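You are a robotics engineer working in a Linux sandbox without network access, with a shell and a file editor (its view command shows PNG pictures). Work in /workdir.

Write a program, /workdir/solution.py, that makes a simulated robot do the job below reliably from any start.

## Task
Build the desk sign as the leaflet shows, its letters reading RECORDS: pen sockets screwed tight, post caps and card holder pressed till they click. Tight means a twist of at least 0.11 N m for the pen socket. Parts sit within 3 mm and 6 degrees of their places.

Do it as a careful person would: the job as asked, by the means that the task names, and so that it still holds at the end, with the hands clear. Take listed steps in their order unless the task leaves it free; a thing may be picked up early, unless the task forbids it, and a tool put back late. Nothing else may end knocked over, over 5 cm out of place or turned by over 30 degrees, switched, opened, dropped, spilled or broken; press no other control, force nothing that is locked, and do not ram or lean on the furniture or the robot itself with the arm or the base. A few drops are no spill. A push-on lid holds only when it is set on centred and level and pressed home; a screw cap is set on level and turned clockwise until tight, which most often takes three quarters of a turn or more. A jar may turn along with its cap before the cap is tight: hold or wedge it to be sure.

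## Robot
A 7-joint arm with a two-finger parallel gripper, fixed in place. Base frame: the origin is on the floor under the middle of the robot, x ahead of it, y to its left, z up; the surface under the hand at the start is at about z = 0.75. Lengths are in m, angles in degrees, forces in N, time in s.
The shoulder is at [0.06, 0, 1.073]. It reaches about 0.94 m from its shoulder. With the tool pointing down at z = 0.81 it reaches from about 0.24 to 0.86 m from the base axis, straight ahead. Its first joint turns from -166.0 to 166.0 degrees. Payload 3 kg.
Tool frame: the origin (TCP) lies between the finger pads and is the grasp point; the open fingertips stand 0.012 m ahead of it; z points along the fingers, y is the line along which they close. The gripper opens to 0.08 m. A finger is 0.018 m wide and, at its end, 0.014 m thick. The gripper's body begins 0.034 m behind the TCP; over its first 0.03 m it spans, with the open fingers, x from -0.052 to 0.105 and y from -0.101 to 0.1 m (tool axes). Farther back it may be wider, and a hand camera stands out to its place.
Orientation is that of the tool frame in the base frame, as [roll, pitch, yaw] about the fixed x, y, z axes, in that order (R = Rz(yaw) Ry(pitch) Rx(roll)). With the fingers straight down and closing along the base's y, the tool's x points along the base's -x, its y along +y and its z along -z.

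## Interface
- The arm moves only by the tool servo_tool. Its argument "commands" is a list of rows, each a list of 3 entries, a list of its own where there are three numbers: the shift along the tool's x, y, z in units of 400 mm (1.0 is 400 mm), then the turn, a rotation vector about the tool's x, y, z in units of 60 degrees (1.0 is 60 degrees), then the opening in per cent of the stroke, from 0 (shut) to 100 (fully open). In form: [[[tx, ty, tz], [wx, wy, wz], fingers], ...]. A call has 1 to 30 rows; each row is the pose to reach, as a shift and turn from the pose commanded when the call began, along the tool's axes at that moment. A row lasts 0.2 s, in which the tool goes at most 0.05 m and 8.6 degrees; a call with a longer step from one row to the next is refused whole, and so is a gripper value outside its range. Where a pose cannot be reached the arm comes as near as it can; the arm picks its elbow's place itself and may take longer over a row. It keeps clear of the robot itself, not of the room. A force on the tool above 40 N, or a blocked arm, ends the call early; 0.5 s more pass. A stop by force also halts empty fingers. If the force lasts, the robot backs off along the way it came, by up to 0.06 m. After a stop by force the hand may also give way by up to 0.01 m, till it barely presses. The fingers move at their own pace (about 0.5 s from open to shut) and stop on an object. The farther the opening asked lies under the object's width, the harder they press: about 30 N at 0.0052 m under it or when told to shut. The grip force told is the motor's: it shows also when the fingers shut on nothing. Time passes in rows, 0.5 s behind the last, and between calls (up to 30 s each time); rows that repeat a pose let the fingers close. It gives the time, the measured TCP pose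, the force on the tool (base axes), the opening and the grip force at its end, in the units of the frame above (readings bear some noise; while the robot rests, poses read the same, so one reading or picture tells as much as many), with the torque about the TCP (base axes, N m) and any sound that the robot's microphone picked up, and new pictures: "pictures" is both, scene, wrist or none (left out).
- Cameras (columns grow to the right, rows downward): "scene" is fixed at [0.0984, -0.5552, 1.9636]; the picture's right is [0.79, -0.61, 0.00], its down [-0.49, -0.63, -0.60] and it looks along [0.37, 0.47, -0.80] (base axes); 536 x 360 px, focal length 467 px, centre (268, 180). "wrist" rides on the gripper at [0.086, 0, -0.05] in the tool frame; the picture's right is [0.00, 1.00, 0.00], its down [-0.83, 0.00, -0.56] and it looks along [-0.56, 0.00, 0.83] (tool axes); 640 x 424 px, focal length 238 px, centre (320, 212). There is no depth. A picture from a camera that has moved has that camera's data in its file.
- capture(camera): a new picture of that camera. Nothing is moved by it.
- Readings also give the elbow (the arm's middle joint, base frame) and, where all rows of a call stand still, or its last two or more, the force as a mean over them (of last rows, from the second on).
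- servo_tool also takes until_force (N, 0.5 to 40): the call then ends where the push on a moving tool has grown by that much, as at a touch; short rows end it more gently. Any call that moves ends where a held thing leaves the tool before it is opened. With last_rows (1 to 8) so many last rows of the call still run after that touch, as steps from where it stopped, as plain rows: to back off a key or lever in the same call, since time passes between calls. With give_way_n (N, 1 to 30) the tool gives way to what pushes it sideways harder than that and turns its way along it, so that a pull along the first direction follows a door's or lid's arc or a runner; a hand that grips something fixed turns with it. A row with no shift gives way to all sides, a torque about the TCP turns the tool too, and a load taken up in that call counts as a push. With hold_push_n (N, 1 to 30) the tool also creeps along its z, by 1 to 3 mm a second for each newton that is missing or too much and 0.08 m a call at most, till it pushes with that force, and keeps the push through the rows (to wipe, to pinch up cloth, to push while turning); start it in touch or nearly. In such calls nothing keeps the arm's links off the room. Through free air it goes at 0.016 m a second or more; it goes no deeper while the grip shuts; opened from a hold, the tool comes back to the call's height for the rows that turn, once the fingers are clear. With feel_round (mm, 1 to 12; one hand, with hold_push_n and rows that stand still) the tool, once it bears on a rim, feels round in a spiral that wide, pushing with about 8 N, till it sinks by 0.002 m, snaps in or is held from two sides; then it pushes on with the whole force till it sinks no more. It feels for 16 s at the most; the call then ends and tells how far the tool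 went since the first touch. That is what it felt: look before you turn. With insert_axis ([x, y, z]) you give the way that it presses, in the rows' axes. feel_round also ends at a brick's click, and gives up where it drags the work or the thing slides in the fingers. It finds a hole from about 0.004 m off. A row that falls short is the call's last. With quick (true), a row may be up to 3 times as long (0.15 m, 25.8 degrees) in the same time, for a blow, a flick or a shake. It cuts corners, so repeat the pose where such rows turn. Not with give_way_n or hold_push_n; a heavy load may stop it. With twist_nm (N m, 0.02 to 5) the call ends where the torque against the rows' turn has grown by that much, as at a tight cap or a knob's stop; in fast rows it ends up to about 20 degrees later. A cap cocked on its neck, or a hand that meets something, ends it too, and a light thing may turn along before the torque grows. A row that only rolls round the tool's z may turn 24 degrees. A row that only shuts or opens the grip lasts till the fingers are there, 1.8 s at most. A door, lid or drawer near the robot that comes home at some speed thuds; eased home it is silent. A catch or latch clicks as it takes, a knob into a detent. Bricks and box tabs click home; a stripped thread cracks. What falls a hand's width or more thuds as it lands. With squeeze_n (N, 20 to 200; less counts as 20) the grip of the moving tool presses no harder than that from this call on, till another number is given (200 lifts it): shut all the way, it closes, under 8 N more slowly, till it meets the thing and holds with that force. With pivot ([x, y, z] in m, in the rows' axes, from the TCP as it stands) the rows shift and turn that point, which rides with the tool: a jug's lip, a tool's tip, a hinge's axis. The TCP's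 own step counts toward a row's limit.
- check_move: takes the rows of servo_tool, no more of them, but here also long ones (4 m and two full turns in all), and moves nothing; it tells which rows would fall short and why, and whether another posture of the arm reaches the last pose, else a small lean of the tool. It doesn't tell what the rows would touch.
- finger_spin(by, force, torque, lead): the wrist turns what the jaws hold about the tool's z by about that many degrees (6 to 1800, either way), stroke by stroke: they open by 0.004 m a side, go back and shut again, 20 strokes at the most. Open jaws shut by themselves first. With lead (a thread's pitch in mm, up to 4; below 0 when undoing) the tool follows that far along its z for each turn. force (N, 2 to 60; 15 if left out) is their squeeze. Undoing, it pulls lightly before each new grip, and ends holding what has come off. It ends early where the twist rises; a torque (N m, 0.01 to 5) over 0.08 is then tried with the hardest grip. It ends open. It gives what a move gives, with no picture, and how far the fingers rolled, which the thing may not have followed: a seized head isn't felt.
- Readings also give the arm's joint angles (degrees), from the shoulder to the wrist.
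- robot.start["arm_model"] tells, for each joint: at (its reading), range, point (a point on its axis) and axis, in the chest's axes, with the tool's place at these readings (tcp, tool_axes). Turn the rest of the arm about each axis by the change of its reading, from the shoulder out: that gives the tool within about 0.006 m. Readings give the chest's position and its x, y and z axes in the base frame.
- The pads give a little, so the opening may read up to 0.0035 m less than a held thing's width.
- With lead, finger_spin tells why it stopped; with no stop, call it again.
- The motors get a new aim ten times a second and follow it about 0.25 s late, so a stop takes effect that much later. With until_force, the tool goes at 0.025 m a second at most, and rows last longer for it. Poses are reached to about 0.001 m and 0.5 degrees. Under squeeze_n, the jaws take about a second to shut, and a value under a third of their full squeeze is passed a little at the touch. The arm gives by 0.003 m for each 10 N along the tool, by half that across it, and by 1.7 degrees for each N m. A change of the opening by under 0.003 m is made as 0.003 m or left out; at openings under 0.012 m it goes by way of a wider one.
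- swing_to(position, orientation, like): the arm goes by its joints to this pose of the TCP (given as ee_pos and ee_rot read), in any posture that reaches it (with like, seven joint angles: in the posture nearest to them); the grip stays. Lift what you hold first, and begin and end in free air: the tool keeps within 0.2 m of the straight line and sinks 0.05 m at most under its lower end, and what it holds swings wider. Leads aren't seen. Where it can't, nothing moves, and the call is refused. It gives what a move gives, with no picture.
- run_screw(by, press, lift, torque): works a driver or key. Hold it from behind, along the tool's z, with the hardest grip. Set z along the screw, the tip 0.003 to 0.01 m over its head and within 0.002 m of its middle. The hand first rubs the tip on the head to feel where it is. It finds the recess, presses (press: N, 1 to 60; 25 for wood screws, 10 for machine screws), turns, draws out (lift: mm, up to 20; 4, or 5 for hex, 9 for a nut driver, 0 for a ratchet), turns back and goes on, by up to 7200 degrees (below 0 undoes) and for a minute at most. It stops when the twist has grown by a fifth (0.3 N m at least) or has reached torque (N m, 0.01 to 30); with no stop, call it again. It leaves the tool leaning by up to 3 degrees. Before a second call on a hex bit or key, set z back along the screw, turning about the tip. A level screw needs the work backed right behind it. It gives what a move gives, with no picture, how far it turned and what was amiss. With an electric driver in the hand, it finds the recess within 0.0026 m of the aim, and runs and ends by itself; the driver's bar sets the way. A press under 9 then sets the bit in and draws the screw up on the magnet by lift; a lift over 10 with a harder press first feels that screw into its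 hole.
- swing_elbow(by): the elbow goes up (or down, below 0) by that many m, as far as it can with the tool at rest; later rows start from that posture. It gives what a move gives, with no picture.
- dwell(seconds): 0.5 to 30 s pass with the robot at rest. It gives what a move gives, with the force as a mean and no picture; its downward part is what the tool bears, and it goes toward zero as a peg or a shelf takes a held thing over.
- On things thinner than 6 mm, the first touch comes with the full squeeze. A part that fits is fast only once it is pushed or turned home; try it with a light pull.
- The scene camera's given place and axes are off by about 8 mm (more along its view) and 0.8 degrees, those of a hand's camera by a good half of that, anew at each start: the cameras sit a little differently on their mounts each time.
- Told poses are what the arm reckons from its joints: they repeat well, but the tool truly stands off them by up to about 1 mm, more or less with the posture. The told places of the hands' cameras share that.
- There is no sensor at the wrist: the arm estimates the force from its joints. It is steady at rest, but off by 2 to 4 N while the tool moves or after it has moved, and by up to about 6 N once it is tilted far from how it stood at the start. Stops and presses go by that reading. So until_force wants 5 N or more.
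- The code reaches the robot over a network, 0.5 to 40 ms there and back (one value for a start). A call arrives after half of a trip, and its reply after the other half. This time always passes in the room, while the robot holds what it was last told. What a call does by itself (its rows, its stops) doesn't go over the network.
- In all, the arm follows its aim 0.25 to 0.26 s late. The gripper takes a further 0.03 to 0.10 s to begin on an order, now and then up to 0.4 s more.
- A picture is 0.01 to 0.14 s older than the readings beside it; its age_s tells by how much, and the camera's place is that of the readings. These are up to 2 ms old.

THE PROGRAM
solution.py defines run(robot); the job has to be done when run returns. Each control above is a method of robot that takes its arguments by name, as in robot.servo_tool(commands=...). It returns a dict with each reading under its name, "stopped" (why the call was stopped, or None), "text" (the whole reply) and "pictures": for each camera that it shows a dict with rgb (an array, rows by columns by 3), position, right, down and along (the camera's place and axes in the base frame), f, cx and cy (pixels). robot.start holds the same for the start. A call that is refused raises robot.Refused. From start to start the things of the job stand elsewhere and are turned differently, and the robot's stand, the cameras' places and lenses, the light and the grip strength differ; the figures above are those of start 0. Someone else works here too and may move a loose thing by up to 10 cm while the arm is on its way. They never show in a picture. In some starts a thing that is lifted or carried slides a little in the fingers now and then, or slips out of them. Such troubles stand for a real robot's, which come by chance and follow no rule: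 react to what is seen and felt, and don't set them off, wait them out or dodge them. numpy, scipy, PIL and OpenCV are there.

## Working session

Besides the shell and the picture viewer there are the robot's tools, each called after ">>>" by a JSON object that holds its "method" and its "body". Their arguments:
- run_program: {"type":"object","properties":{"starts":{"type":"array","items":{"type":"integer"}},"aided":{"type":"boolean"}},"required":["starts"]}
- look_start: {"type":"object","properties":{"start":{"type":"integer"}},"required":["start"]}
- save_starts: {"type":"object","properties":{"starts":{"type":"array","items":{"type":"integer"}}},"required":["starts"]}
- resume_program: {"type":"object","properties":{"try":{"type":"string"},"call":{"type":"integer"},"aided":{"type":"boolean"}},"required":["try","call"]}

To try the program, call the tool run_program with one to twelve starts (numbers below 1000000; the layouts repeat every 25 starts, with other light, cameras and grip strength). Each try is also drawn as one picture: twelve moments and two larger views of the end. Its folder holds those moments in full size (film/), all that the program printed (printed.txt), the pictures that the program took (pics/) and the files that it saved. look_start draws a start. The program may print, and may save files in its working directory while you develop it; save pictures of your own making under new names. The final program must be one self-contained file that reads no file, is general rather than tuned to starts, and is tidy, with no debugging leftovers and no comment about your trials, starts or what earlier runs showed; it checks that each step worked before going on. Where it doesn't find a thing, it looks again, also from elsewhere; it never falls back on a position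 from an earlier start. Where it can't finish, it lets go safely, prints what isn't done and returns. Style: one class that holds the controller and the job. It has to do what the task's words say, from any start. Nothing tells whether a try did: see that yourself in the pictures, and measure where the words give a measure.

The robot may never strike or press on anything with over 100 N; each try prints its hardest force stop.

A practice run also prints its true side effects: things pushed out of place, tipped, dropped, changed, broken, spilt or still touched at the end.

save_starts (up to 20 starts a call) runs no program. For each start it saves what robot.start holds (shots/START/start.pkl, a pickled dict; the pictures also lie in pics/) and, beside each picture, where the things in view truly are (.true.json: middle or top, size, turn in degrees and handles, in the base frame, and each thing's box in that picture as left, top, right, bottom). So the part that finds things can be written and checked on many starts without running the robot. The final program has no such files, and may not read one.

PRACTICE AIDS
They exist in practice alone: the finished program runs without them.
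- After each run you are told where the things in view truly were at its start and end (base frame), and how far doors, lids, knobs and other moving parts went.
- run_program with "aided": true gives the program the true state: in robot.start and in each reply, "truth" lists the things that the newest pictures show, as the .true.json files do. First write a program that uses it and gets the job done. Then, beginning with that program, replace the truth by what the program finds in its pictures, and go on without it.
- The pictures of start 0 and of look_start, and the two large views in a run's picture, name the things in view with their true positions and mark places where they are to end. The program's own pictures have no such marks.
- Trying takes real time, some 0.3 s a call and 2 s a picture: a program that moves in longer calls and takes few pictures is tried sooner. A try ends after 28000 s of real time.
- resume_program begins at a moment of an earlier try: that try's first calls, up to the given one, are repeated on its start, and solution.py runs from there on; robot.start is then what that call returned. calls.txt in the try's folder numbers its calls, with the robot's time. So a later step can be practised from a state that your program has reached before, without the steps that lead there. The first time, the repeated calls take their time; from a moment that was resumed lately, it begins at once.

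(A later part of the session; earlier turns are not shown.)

View /workdir/v/m.png

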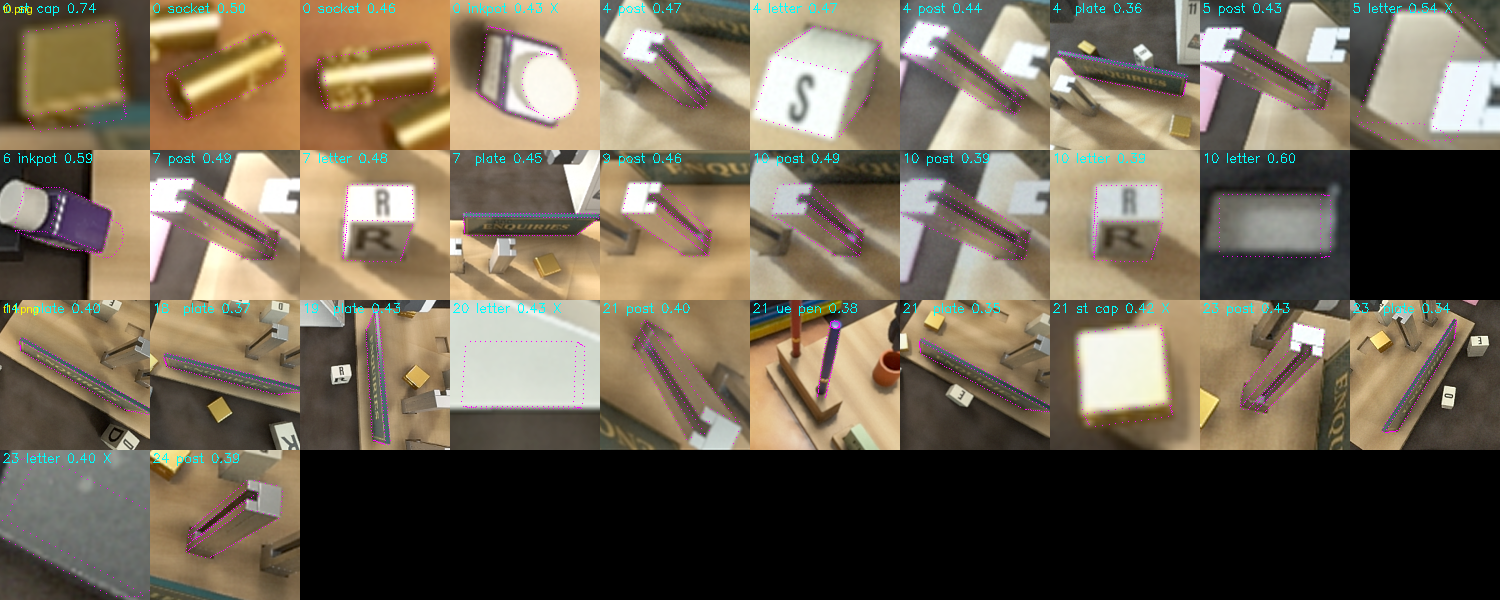

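```bash
cd /workdir; ls; ls src dev runs; wc -l src/*.py; cat src/a_geom.py src/b_shapes.py
```

```text
dev
pics
runs
shots
solution.py
src
start0
v
dev:
ba.py
base.py
c1.py
coarse.py
col.py
col2.py
crop.py
d2.py
d3.py
d4.py
d5.py
d6.py
d7.py
d8.py
d9.py
data.py
dims.py
fake.py
handview.py
iktest.py
meas.py
mont.py
o2.py
o3.py
orth.py
stats.py
survey_job.py
t1.py
tri.py

runs:
003_start0
004_start0
005_start0
006_start0
006_start1
006_start10
006_start11
006_start2
006_start3
006_start4
006_start5
006_start6
006_start7
006_start8
006_start9
007_start13
007_start14
007_start15
007_start16
007_start17
007_start18
007_start19
007_start20
007_start21
007_start22
007_start23
007_start24

src:
a_geom.py
b_shapes.py
c_parts.py
d_vision.py
e_arm.py
f_find.py
h_motion.py
   85 src/a_geom.py
  147 src/b_shapes.py
  117 src/c_parts.py
  197 src/d_vision.py
  117 src/e_arm.py
  114 src/f_find.py
  168 src/h_motion.py
  945 total
"""Builds the desk sign with one arm and the camera on its hand.

Every part is found by fitting its outline to wrist pictures, taken by a grip that is
checked against a model of the desk, stood up first if it lies, and set into the plinth.
Lengths are in m and angles in degrees; poses are 4 x 4 matrices in the base frame.
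"""
import itertools
from types import SimpleNamespace as Record

import cv2
import numpy as np
from scipy.spatial.transform import Rotation

MM = 0.001
UP = np.array([0.0, 0.0, 1.0])


# ---------------------------------------------------------------- poses

def pose(p=(0, 0, 0), R=None):
    T = np.eye(4)
    T[:3, 3] = p
    if R is not None:
        T[:3, :3] = R
    return T


def turn(axis, angle):
    """The pose that turns by angle about 'x', 'y' or 'z'."""
    i, j = {'x': (1, 2), 'y': (2, 0), 'z': (0, 1)}[axis]
    T = np.eye(4)
    T[i, i] = T[j, j] = np.cos(np.radians(angle))
    T[j, i] = np.sin(np.radians(angle))
    T[i, j] = -T[j, i]
    return T


def at(x=0.0, y=0.0, z=0.0, yaw=0.0):
    """A level pose, its place given in mm."""
    return pose(np.array([x, y, z]) * MM) @ turn('z', yaw)


def inverse(T):
    return pose(-T[:3, :3].T @ T[:3, 3], T[:3, :3].T)


def place(T, points):
    return np.asarray(points) @ T[:3, :3].T + T[:3, 3]


def shifted(T, by):
    return pose(T[:3, 3] + by, T[:3, :3])


def nudged(T, twist, centre):
    """T after a shift twist[:3] and a turn twist[3:] (radians) about centre."""
    R = Rotation.from_rotvec(twist[3:]).as_matrix()
    return pose(centre + twist[:3] - R @ centre, R) @ T


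def turn_between(A, B):
    """The rotation vector (base axes, degrees) that takes the axes of A to those of B."""
    return Rotation.from_matrix(B[:3, :3] @ A[:3, :3].T).as_rotvec(degrees=True)


def heading(v):
    return np.degrees(np.arctan2(v[1], v[0]))


def wrap(angle):
    return (angle + 180.0) % 360.0 - 180.0


def norm(v):
    return np.linalg.norm(v, axis=-1)


def unit(v):
    return v / np.maximum(norm(v), 1e-12)[..., None]


def hand(p, yaw, tilt=0.0):
    """Fingers down with the camera looking along yaw; tilt swings the fingers that way."""
    return pose(p) @ turn('z', yaw) @ turn('y', 180.0 - tilt)


# ---------------------------------------------------------------- shapes
# A shape is a set of edge points (for pictures) and of boxes (for hiding and for clearance).
# An edge row holds: point, direction, the two faces' normals, the least and the most of those
# faces that look at the camera while the edge shows, and the side on which it is brighter.

SHARP, OUTLINE, HOLLOW = (1, 2), (1, 1), (2, 2)


def edge_rows(a, b, first, second, rule, bright=(0, 0, 0), step=2.0):
    a, b = np.array(a, float), np.array(b, float)
    length = norm(b - a)
    count = max(1, int((length - 1.0) / step))
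    share = 0.5 + (np.arange(count) - (count - 1) / 2) * step / length
    rest = np.r_[(b - a) / length, first, second, rule, bright]
    return np.c_[(a + share[:, None] * (b - a)) * MM, np.tile(rest, (count, 1))]


def sides(outline):
    """For an anticlockwise outline: each side's ends, its normal and that of the side before."""
    outline = np.array(outline, float)
    run = unit(np.roll(outline, -1, 0) - outline)
    out = np.c_[run[:, 1], -run[:, 0], np.zeros(len(run))]
    return zip(outline, np.roll(outline, -1, 0), out, np.roll(out, 1, 0))


def rectangle(w, d, x=0.0, y=0.0):
    return [(x + i * w / 2, y + j * d / 2) for i, j in ((-1, -1), (1, -1), (1, 1), (-1, 1))]


def circle(d, x=0.0, y=0.0):
    a = np.arange(32) * np.pi / 16
    return np.c_[x + d / 2 * np.cos(a), y + d / 2 * np.sin(a)]


def prism(outline, low, high, step=2.0):
    upright = OUTLINE if len(outline) > 16 else SHARP
    return np.vstack([rows for a, b, out, before in sides(outline) for rows in (
        edge_rows([*a, high], [*b, high], out, UP, SHARP, step=step),
        edge_rows([*a, low], [*b, low], out, -UP, SHARP, step=step),
        edge_rows([*a, low], [*a, high], out, before, upright, step=step))])


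def barrel(lower, upper, low, high):
    """The outline of a round stretch that goes from the lower diameter to the upper."""
    return np.vstack([edge_rows([*a * lower, low], [*a * upper, high], out, before, OUTLINE, step=3)
                      for a, _, out, before in sides(circle(1))])


def mouth(outline, z, facing=UP):
    """The rim of a hole."""
    return np.vstack([edge_rows([*a, z], [*b, z], facing, facing, HOLLOW)
                      for a, b, _, _ in sides(outline)])


def recess(outline, floor, rim):
    """The border of a recess's pale floor, as it shows from above."""
    return np.vstack([rows for a, b, out, _ in sides(outline) for rows in (
        edge_rows([*a, floor], [*b, floor], -out, UP, HOLLOW, -out, 2.5),
        edge_rows([*a, rim], [*b, rim], -out, UP, OUTLINE, -out, 2.5))])


def moved_edges(T, rows):
    rows = rows.copy()
    rows[:, :3] = place(T, rows[:, :3])
    for k in (3, 6, 9, 14):
        rows[:, k:k + 3] = rows[:, k:k + 3] @ T[:3, :3].T
    return rows


def box(x, y, z, frame=np.eye(4)):
    """A box between the given bounds (mm): its pose, with the half sizes in the last row."""
    bounds = np.array([x, y, z], float) * MM
    B = frame @ pose(bounds.mean(1))
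    B[3, :3] = np.ptp(bounds, axis=1) / 2
    return B[None]


def block(w, d, low, high, frame=np.eye(4)):
    return box((-w / 2, w / 2), (-d / 2, d / 2), (low, high), frame)


def drum(d, low, high, frame=np.eye(4)):
    return np.vstack([block(0.94 * d, 0.46 * d, low, high, frame @ turn('z', a))
                      for a in (0, 45, 90, 135)])


def moved_boxes(T, boxes):
    """The boxes as they stand for a pose T, or for each of a stack of poses."""
    out = T[..., None, :, :3] @ boxes[:, :3]
    out[..., :3, 3] += T[..., None, :3, 3]
    out[..., 3, :] = boxes[:, 3]
    return out


def corners(boxes):
    signs = np.array(list(itertools.product((-1, 1), repeat=3)))
    offsets = np.einsum('bij,bkj->bki', boxes[:, :3, :3], signs * boxes[:, None, 3, :3])
    return (boxes[:, None, :3, 3] + offsets).reshape(-1, 3)


def hidden(eye, points, boxes, grow=0.0):
    """Which points some box hides from the eye."""
    if not len(boxes) or not len(points):
        return np.zeros(len(points), bool)
    middle = points.mean(0)
    sight = middle - eye
    rel = boxes[:, :3, 3] - eye
    off = rel - np.clip(rel @ sight / (sight @ sight), 0, 1)[:, None] * sight
    boxes = boxes[norm(off) < norm(boxes[:, 3, :3]) + norm(points - middle).max() + abs(grow)]
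    R, half = boxes[:, :3, :3], boxes[:, None, 3, :3] + grow
    start = np.einsum('bi,bij->bj', eye - boxes[:, :3, 3], R)[:, None]
    run = (points - eye) @ R + 1e-12
    a, b = (-half - start) / run, (half - start) / run
    enter, leave = np.minimum(a, b).max(-1), np.maximum(a, b).min(-1)
    return ((enter < leave) & (enter < 1) & (leave > 0)).any(0)


def box_gaps(A, B):
    """How far apart two equally long lists of boxes are at least, pair by pair."""
    a, b = A[:, :3, :3].swapaxes(1, 2), B[:, :3, :3].swapaxes(1, 2)
    across = np.cross(a[:, :, None], b[:, None]).reshape(-1, 9, 3)
    across = np.where(norm(across)[..., None] > 1e-3, unit(across), a[:, :1])
    axes = np.concatenate([a, b, across], 1)
    apart = np.abs(axes @ (B[:, :3, 3] - A[:, :3, 3])[..., None])
    for S in (A, B):
        apart = apart - np.abs(axes @ S[:, :3, :3]) @ S[:, 3, :3, None]
    return apart[..., 0].max(1)


def point_gaps(points, boxes):
    """The distance from each point to each box."""
    local = np.tensordot(points, boxes[:, :3, :3], (-1, 1))
    local = local - np.einsum('bi,bij->bj', boxes[:, :3, 3], boxes[:, :3, :3])
    return norm(np.maximum(np.abs(local) - boxes[:, 3, :3], 0))


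def clearance(movers, boxes, enough):
    """For each set of moving boxes, its least gap to the fixed boxes, up to enough."""
    gaps = np.full(len(movers), float(enough))
    rough = point_gaps(movers[..., :3, 3], boxes) - norm(movers[..., 3, :3])[..., None]
    which, own, other = np.nonzero(rough < enough)
    for k in range(0, len(which), 20000):
        some = slice(k, k + 20000)
        np.minimum.at(gaps, which[some], box_gaps(movers[which[some], own[some]], boxes[other[some]]))
    return gaps
```

```bash
cd /workdir; cat src/c_parts.py src/d_vision.py
```

```text
# ---------------------------------------------------------------- the things
# Sizes are in mm. A thing's frame has its origin under its middle, z up and y to its back.

DESK = 0.75
NO_BOXES = np.zeros((0, 4, 4))
SAME = np.eye(4)[None]


def make_shape(edges, boxes, hides_itself=False, **more):
    boxes = np.vstack(boxes)
    ends = corners(boxes)
    return Record(edges=np.vstack(edges), boxes=boxes, hides_itself=hides_itself,
                  centre=(ends.min(0) + ends.max(0)) / 2, size=np.ptp(ends, axis=0), **more)


PLINTH_TOP, TRAY_TOP = 22, 14
SLOTS = [(40 * k, -60) for k in range(-3, 4)]
STUDS = [(76, -6), (130, -6)]
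POST_HOLES = [(-89.5, 58), (89.5, 58)]
POT_SEAT, HOLDER_SEAT, INKPOT_SEAT = (-126, -6), (-51, -6), (20, -6)

PLINTH = make_shape(
    [recess(rectangle(27, 17, *slot), 13.6, 21.6) for slot in SLOTS]
    + [recess(rectangle(19.4, 19.4, *hole), 7.6, 21.6) for hole in POST_HOLES]
    + [recess(circle(37, *POT_SEAT), 15.7, 21.6), recess(rectangle(51, 31.2, *HOLDER_SEAT), 15.5, 21.6),
       recess(rectangle(32, 25.1, *INKPOT_SEAT), 15.6, 21.6)],
    [block(320, 160, 0, PLINTH_TOP)] + [block(6, 6, 0, 33, at(*stud)) for stud in STUDS])

LETTER_TRAY = make_shape([prism(rectangle(260, 240), 0, TRAY_TOP, 4)], [block(260, 240, 0, TRAY_TOP)])
FITTINGS_TRAY = make_shape(
    [LETTER_TRAY.edges, prism(rectangle(109, 29, -65, 85), TRAY_TOP, 32, 4),
     prism(rectangle(109, 29, 70, 85), TRAY_TOP, 50, 4)],
    [LETTER_TRAY.boxes, block(110, 30, 0, 32, at(-65, 85)), block(110, 30, 0, 50, at(70, 85))], True)

SLOPE = turn('x', 52.5)
LEAFLET = make_shape(
    [moved_edges(SLOPE, edge_rows([*a, 4], [*b, 4], UP, UP, HOLLOW, -out, 4))
     for a, b, out, _ in sides(rectangle(425, 320, 0, 162))],
    [box((-214, 214), (0, 335), (-200, 5), SLOPE)])

# Seen from the plinth: the desk, and the room that the hand leaves to what else stands on it.
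SURROUNDINGS = np.vstack([
    box((-1500, 1500), (-500, 900), (-100, 0)), box((485, 900), (-50, 420), (0, 110)),
    box((-900, -530), (120, 420), (0, 95)), box((-900, 900), (360, 900), (0, 330))])


def spins(step):
    return np.array([turn('z', angle) for angle in range(0, 360, step)])


def with_flip(poses, height):
    """The poses, and the same with the part end over end."""
    return np.vstack([poses, poses @ at(z=height) @ turn('x', 180)])


def jaw_faces(width, breadth, low, high, heights, frame=np.eye(4), cost=0.0):
    """Two faces to grip, width apart along the frame's y; the heights are where on them."""
    return Record(width=width * MM, breadth=breadth, low=low, high=high, heights=heights, frame=frame, cost=cost)


def make_part(name, count, colour, edges, boxes, twins, faces, alike=None, hides_itself=False, **more):
    """Twins are the turns that leave a part the same; alike are those that keep its outline."""
    more = {'stands': True, 'fill': 0.75, 'press': 0, 'squeeze': 200, **more}
    return make_shape(edges, boxes, hides_itself, name=name, count=count, colour=colour, twins=twins,
                      alike=twins if alike is None else alike, faces=faces, cache={}, **more)


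ACROSS = turn('z', 90)
POST_SECTION = [(-9, -9), (9, -9), (9, -3), (3, -3), (3, 3), (9, 3), (9, 9), (-9, 9)]
HOLDER_SECTION = [(-15, 0), (15, 0), (15, 34), (7, 34), (7, 12), (-7, 12), (-7, 34), (-15, 34)]

SOCKET = make_part(
    'pen socket', 2, 'brass', [prism(circle(22), 0, 48)], [drum(22, 0, 48)], spins(15),
    [jaw_faces(22, 8, 0, 48, (8, 16, 24, 32, 40)),
     jaw_faces(48, 16, -8, 8, (0,), at(z=24) @ turn('x', 90), 1.5)], with_flip(spins(15), 48))
POST = make_part(
    'post', 2, 'steel', [prism(POST_SECTION, 0, 88, 3)],
    [box((-9, 3), (-9, 9), (0, 88)), box((-9, 9), (-9, -3), (0, 88)), box((-9, 9), (3, 9), (0, 88))],
    with_flip(SAME, 88), [jaw_faces(18, 18, 0, 88, (10, 27, 44, 61, 78)),
                          jaw_faces(18, 18, 0, 88, (10, 27, 44, 61, 78), ACROSS, 0.3)], hides_itself=True, fill=0.2)
PLATE = make_part(
    'name plate', 1, 'teal', [prism(rectangle(172, 5), 0, 60, 4)], [block(172, 5, 0, 60)], SAME,
    [jaw_faces(5, 172, 0, 60, (10, 30, 48))], with_flip(spins(180), 60), stands=False, fill=0.4)
CAP = make_part(
    'post cap', 2, 'brass', [prism(rectangle(25, 25), 0, 14), mouth(rectangle(19, 19), 0, -UP)],
    [block(25, 25, 0, 14)], spins(90), [jaw_faces(25, 25, 0, 14, (7,))], press=1)
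HOLDER = make_part(
    'card holder', 1, 'grey', [moved_edges(ACROSS @ turn('x', 90), prism(HOLDER_SECTION, -25, 25))],
    [block(50, 30, 0, 12), box((-25, 25), (-15, -7), (0, 34)), box((-25, 25), (7, 15), (0, 34))], spins(180),
    [jaw_faces(30, 50, 0, 34, (10, 17, 24)), jaw_faces(50, 30, 0, 34, (10, 17), ACROSS, 2.0)],
    hides_itself=True, press=1)
INKPOT = make_part(
    'inkpot', 1, 'violet', [prism(rectangle(29, 22.3), 0, 37), prism(circle(21), 37, 53.5)],
    [block(30, 23, 0, 38), drum(21, 38, 54)], spins(180),
    [jaw_faces(23, 28, 0, 37, (12, 20, 28)), jaw_faces(30, 21, 0, 37, (12, 20, 28), ACROSS, 0.3)],
    hides_itself=True, fill=0.3)
POT = make_part(
    'clip pot', 1, 'orange', [prism(circle(35.7), 0, 34), mouth(circle(30.2), 34)], [drum(36, 0, 34)], spins(15),
    [jaw_faces(36, 8, 0, 34, (10, 17, 24))])
PACK = make_part(
    'card pack', 1, 'mint', [prism(rectangle(88, 12), 0, 52, 3)], [block(88, 12, 0, 52)], SAME,
    [jaw_faces(12, 88, 0, 52, (10, 26, 42))], with_flip(spins(180), 52), squeeze=20)
LETTER = make_part(
    'letter', 7, 'ivory', [prism(rectangle(25.8, 15.8), 0, 44)], [block(26, 16, 0, 44)], SAME,
    [jaw_faces(16, 26, 0, 44, (7, 14, 22, 30, 37)), jaw_faces(26, 16, 0, 44, (7, 14, 22, 30, 37), ACROSS, 0.3)],
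    with_flip(spins(180), 44))
RED_PEN, BLUE_PEN = (make_part(
    f'{colour} pen', 1, colour, [barrel(10, 10, 16, 100), barrel(10, 7.4, 100, 131), mouth(circle(7), 131.5)],
    [drum(10, 0, 132)], spins(15), [jaw_faces(10, 8, 0, 132, (66, 92, 112))], with_flip(spins(15), 132), stands=False) for colour in ('red', 'blue'))
PARTS = [PLATE, PACK, RED_PEN, BLUE_PEN, POST, INKPOT, POT, SOCKET, CAP, HOLDER, LETTER]

# Where the trays have seats for parts: the tray, the part and its pose in the tray.
BERTHS = ([(0, LETTER, at(x, -85, 8)) for x in (-90, -30, 30, 90)] + [(0, LETTER, at(x, -20, 8)) for x in (-60, 0, 60)]
          + [(0, POST, at(x, 48, 8, yaw)) for x in (-95, -40) for yaw in (0, 90, 180, 270)]
          + [(0, PLATE, at(0, 100, 8)), (1, PACK, at(-65, 85, 18))]
          + [(1, pen, at(x, 85, 18)) for x in (39, 99) for pen in (RED_PEN, BLUE_PEN)])

# ---------------------------------------------------------------- pictures

# How far a fit may go from where it starts: shifts (mm) and turns (degrees), by x, y and z.
FREE, LEVEL = (5, 5, 5, 10, 10, 10), (5, 5, 0.4, 0.01, 0.01, 10)


def make_view(picture, tool=None, gap=0.0):
    """A picture, as brightness and two hues, with its camera's told pose."""
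    axes = np.array([picture['right'], picture['down'], picture['along']]).T
    told = pose(picture['position'], Rotation.from_matrix(axes).as_matrix())
    rgb = cv2.GaussianBlur(picture['rgb'].astype(np.float32), (0, 0), 0.7)
    hues = -np.diff(np.log(rgb + 20), axis=2)
    fingers = NO_BOXES if tool is None else moved_boxes(tool, finger_boxes(gap))
    return Record(rgb=picture['rgb'], image=np.dstack([1.7 * rgb.mean(2), 90 * hues]), told=told, T=told, tool=tool,
                  f=picture['f'], centre=np.array([picture['cx'], picture['cy']]) - 0.5, fingers=fingers,
                  gains=np.ones(3), maps={})


def project(view, points):
    """Pixels of the points; those behind the camera land far outside the picture."""
    c = (points - view.T[:3, 3]) @ view.T[:3, :3]
    return np.where(c[..., 2:] > 0.01, c[..., :2] / np.maximum(c[..., 2:], 0.01) * view.f + view.centre, -999)


def in_frame(view, pixels, border=3):
    h, w = view.image.shape[:2]
    return ((pixels > border) & (pixels < np.array([w, h]) - 1 - border)).all(-1)


def sample(image, pixels):
    """The image at a two-dimensional array of pixels."""
    return cv2.remap(image, pixels.astype(np.float32), None, cv2.INTER_LINEAR)


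def in_sight(view, points, blockers):
    eye = view.T[:3, 3]
    return (in_frame(view, project(view, points)) & ~hidden(eye, points, view.fingers, 0.5 * MM)
            & ~hidden(eye, points, blockers, -0.5 * MM))


def edges_in_view(shape, T, view, blockers, most=None):
    """The shape's edge points that show, with their pixels and normals in the picture.

    Bright is the side of the normal on which an edge is brighter, where that is known, and
    inward the side on which the shape lies, where the edge is part of its outline.
    """
    rows = shape.edges
    sight = place(inverse(T), view.T[:3, 3]) - rows[:, :3]
    facing = ((rows[:, 6:9] * sight).sum(1) > 0).astype(int) + ((rows[:, 9:12] * sight).sum(1) > 0)
    keep = np.flatnonzero((facing >= rows[:, 12]) & (facing <= rows[:, 13]))
    if most and len(keep) > most:
        keep = keep[np.linspace(0, len(keep) - 1, most).astype(int)]
    X, whole = place(T, rows[keep, :3]), len(keep)
    shows = in_sight(view, X, blockers)
    if shape.hides_itself:
        shows &= ~hidden(view.T[:3, 3], X, moved_boxes(T, shape.boxes), -0.7 * MM)
    rows, facing, X = rows[keep[shows]], facing[keep[shows]], X[shows]
    steps = np.array([0 * X, rows[:, 3:6], rows[:, 14:17], -rows[:, 6:9] - rows[:, 9:12]])
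    pixels, along, bright, inward = project(view, X + MM * steps @ T[:3, :3].T)
    normal = unit(along - pixels)[:, ::-1] * [-1, 1]
    bright, inward = (np.sign(((side - pixels) * normal).sum(1)) for side in (bright, inward))
    return Record(X=X, pixels=pixels, normal=normal, bright=bright, inward=inward * (facing == 1),
                  share=len(X) / max(whole, 1))


def seek_edges(view, edges, reach):
    """For each point, how far along its normal the picture has an edge, and how clear it is."""
    steps = np.arange(-reach - 2, reach + 3)
    line = edges.pixels[:, None] + steps[:, None] * edges.normal[:, None]
    aside = edges.normal[:, None, ::-1] * [1, -1]
    before, on, after = (sample(view.image, line + k * aside) for k in (-1, 0, 1))
    profile = (before + on + after) / 3
    across, along = (profile[:, 2:] - profile[:, :-2]) / 2, (after - before)[:, 2:-2] / 2
    strength = norm(across) * (across[..., 0] * edges.bright[:, None] >= 0)
    left, mid, right = strength[:, :-2], strength[:, 1:-1], strength[:, 2:]
    square = np.maximum(mid ** 2 - 3 * norm(along) ** 2, 0)
    clear = square / (square + 4.0 ** 2) * (mid >= left) * (mid > right)
    best = (clear * mid ** 0.25 * np.exp(-0.5 * (steps[2:-2] / reach) ** 2)).argmax(1)
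    left, mid, right, clear = (a[np.arange(len(best)), best] for a in (left, mid, right, clear))
    offset = best - reach + np.clip(0.5 * (right - left) / np.maximum(2 * mid - left - right, 1e-6), -1, 1)
    return offset, clear


def edge_equations(shape, T, view, blockers, reach):
    """Misfits (pixels) of the shape's edges, how each grows as its point moves, and weights."""
    edges = edges_in_view(shape, T, view, blockers, 400)
    if not len(edges.X):
        return edges.X, edges.X, np.zeros(0), np.zeros(0)
    offset, clear = seek_edges(view, edges, reach)
    c = place(inverse(view.T), edges.X)
    rate = view.f / c[:, 2:] * np.c_[edges.normal, -(edges.normal * c[:, :2]).sum(1) / c[:, 2]]
    return edges.X, rate @ view.T[:3, :3].T, offset, clear / (1 + (offset / (0.35 * reach)) ** 2)


def fit(shape, T, views, blockers, leeway, reaches=(4, 3, 3, 2, 2, 2), axes=np.eye(3)):
    """Moves the pose T till the shape's edges lie on those of the pictures.

    Gives the pose, and the share of the edge points that found their edge.
    """
    hold = np.kron(np.eye(2), axes) / (np.array(leeway) * np.repeat([MM, np.radians(1)], 3))
    hold, gone, match = hold @ hold.T, np.zeros(6), 0.0
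    for reach in reaches:
        centre = place(T, shape.centre)
        found = [edge_equations(shape, T, view, blockers, reach) for view in views]
        if sum(len(X) for X, _, _, _ in found) < 8:
            return T, 0.0
        X, rate, offset, weight = (np.concatenate(part) for part in zip(*found))
        J = np.c_[rate, np.cross(X - centre, rate)]
        twist = np.linalg.solve(J.T * weight @ J + hold, J.T @ (weight * offset) - hold @ gone)
        T, gone, match = nudged(T, twist, centre), gone + twist, np.mean(np.minimum(1.5 * weight, 1))
    return T, match


def fit_mount(shape, T, views, mount, reaches):
    """Fits a level shape's pose and the camera's true place on the hand together."""
    freedom = np.eye(12)[:, [0, 1, 2, 5, 6, 7, 8, 9, 10, 11]]
    for reach in reaches:
        H, g = np.diag(np.tile(np.repeat([10 * MM, np.radians(1.0)], 3) ** -2.0, 2)), np.zeros(12)
        for view in views:
            view.T = view.told @ mount
            X, rate, offset, weight = edge_equations(shape, T, view, NO_BOXES, reach)
            own = rate @ view.T[:3, :3]
            J = np.c_[rate, np.cross(X - T[:3, 3], rate), -own, -np.cross(place(inverse(view.T), X), own)]
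            H, g = H + J.T * weight @ J, g + J.T @ (weight * offset)
        twist = freedom @ np.linalg.solve(freedom.T @ H @ freedom, freedom.T @ g)
        T, mount = nudged(T, twist[:6], T[:3, 3]), mount @ nudged(np.eye(4), twist[6:], np.zeros(3))
    for view in views:
        view.T = view.told @ mount
    return T, mount


def ramp(x, low, high):
    return np.clip((x - low) / (high - low), 0, 1)


WOOD = np.array([170.0, 138.0, 94.0])   # the colours are scaled so that the trays have this one
PAINTS = {                              # of log(red / green), log(green / blue) and brightness
    'brass': lambda a, b, y: ramp(b - 1.5 * a, 0.22, 0.42) * ramp(b, 0.35, 0.55) * ramp(a, -0.1, -0.02),
    'orange': lambda a, b, y: ramp(a, 0.52, 0.68) * ramp(b / np.maximum(a, 0.1), 0.4, 0.55),
    'red': lambda a, b, y: ramp(a - b, 0.2, 0.5) * ramp(b, -0.15, -0.03),
    'violet': lambda a, b, y: ramp(a - 2 * b, 0.15, 0.45) * ramp(a + 0.1 * b, 0.02, 0.12) * ramp(b, 0.12, 0),
    'blue': lambda a, b, y: ramp(b, -0.15, -0.35) * ramp(a, 0.25, 0.1),
    'teal': lambda a, b, y: ramp(a, -0.08, -0.22) * ramp(b, -0.3, -0.15),
    'mint': lambda a, b, y: ramp(b - a, 0.15, 0.25) * ramp(a, 0.02, -0.05) * ramp(b, 0.04, 0.12),
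    'ivory': lambda a, b, y: ramp(a + b, 0.45, 0.3) * ramp(b, -0.06, 0.03) * ramp(a, -0.12, -0.05) * ramp(y, 55, 85),
    'grey': lambda a, b, y: ramp(a + b, 0.35, 0.18) * ramp(a + b, -0.45, -0.3) * ramp(y, 40, 65),
    'steel': lambda a, b, y: ramp(a + b, 0.45, 0.25) * ramp(a + b, -0.5, -0.3) * ramp(y, 50, 80)}


def paint(view, colour):
    """At each pixel, how like the colour it is, from 0 to 255."""
    if colour not in view.maps:
        rgb = cv2.GaussianBlur(view.rgb.astype(np.float32), (0, 0), 0.8) * view.gains.astype(np.float32)
        a, b = -np.diff(np.log(rgb + 8), axis=2).transpose(2, 0, 1)
        like = (255 * PAINTS[colour](a, b, rgb.mean(2))).astype(np.uint8)
        view.maps[colour] = cv2.morphologyEx(like, cv2.MORPH_CLOSE, np.ones((5, 5), np.uint8))
    return view.maps[colour]


def edge_field(view):
    """At each pixel, how clear an edge is and its doubled angle, as a vector."""
    if 'edges' not in view.maps:
        gx, gy = (cv2.Sobel(view.image, -1, 1 - k, k, scale=1 / 8) for k in (0, 1))
        xx, yy, xy = (cv2.GaussianBlur((a * b).sum(-1), (0, 0), 0.8) for a, b in ((gx, gx), (gy, gy), (gx, gy)))
        field = np.dstack([xx - yy, 2 * xy]) / (xx + yy + 7.0 ** 2)[..., None]
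        view.maps['edges'] = cv2.GaussianBlur(field, (0, 0), 0.8)
    return view.maps['edges']


def votes(shape, T, views, blockers, shifts, most=70):
    """For each shift of T, how well the shape's edges and its colour meet those of the pictures."""
    total, count = np.zeros(len(shifts)), 0.2 * most
    for view in views:
        edges = edges_in_view(shape, T, view, blockers, most)
        if len(edges.X):
            rate = (project(view, edges.X + MM * np.eye(3)[:, None]) - edges.pixels) / MM
            pixels, (u, v) = edges.pixels + np.tensordot(shifts, rate, 1), edges.normal.T
            total += sample(edge_field(view), pixels).reshape(len(shifts), -1) @ np.c_[u * u - v * v, 2 * u * v].ravel()
            count += len(edges.X)
            if hasattr(shape, 'colour'):
                like, step = paint(view, shape.colour), 2.5 * edges.normal
                total += (sample(like, pixels + step) / 255 - sample(like, pixels - step) / 255) @ edges.inward
    return total / count


def grid(half, step, heights=(0,)):
    """Shifts up to half (mm) either way, at some heights."""
    line = np.arange(-int(half / step), int(half / step) + 1) * step
    return np.array(list(itertools.product(line, line, heights))) * MM


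def best_start(shape, poses, views, blockers, shifts, most=70):
    """The one of the poses, shifted, that the pictures vote for, and its vote."""
    tallies = np.array([votes(shape, T, views, blockers, shifts, most) for T in poses])
    k, j = np.unravel_index(tallies.argmax(), tallies.shape)
    return shifted(poses[k], shifts[j]), tallies[k, j]
```

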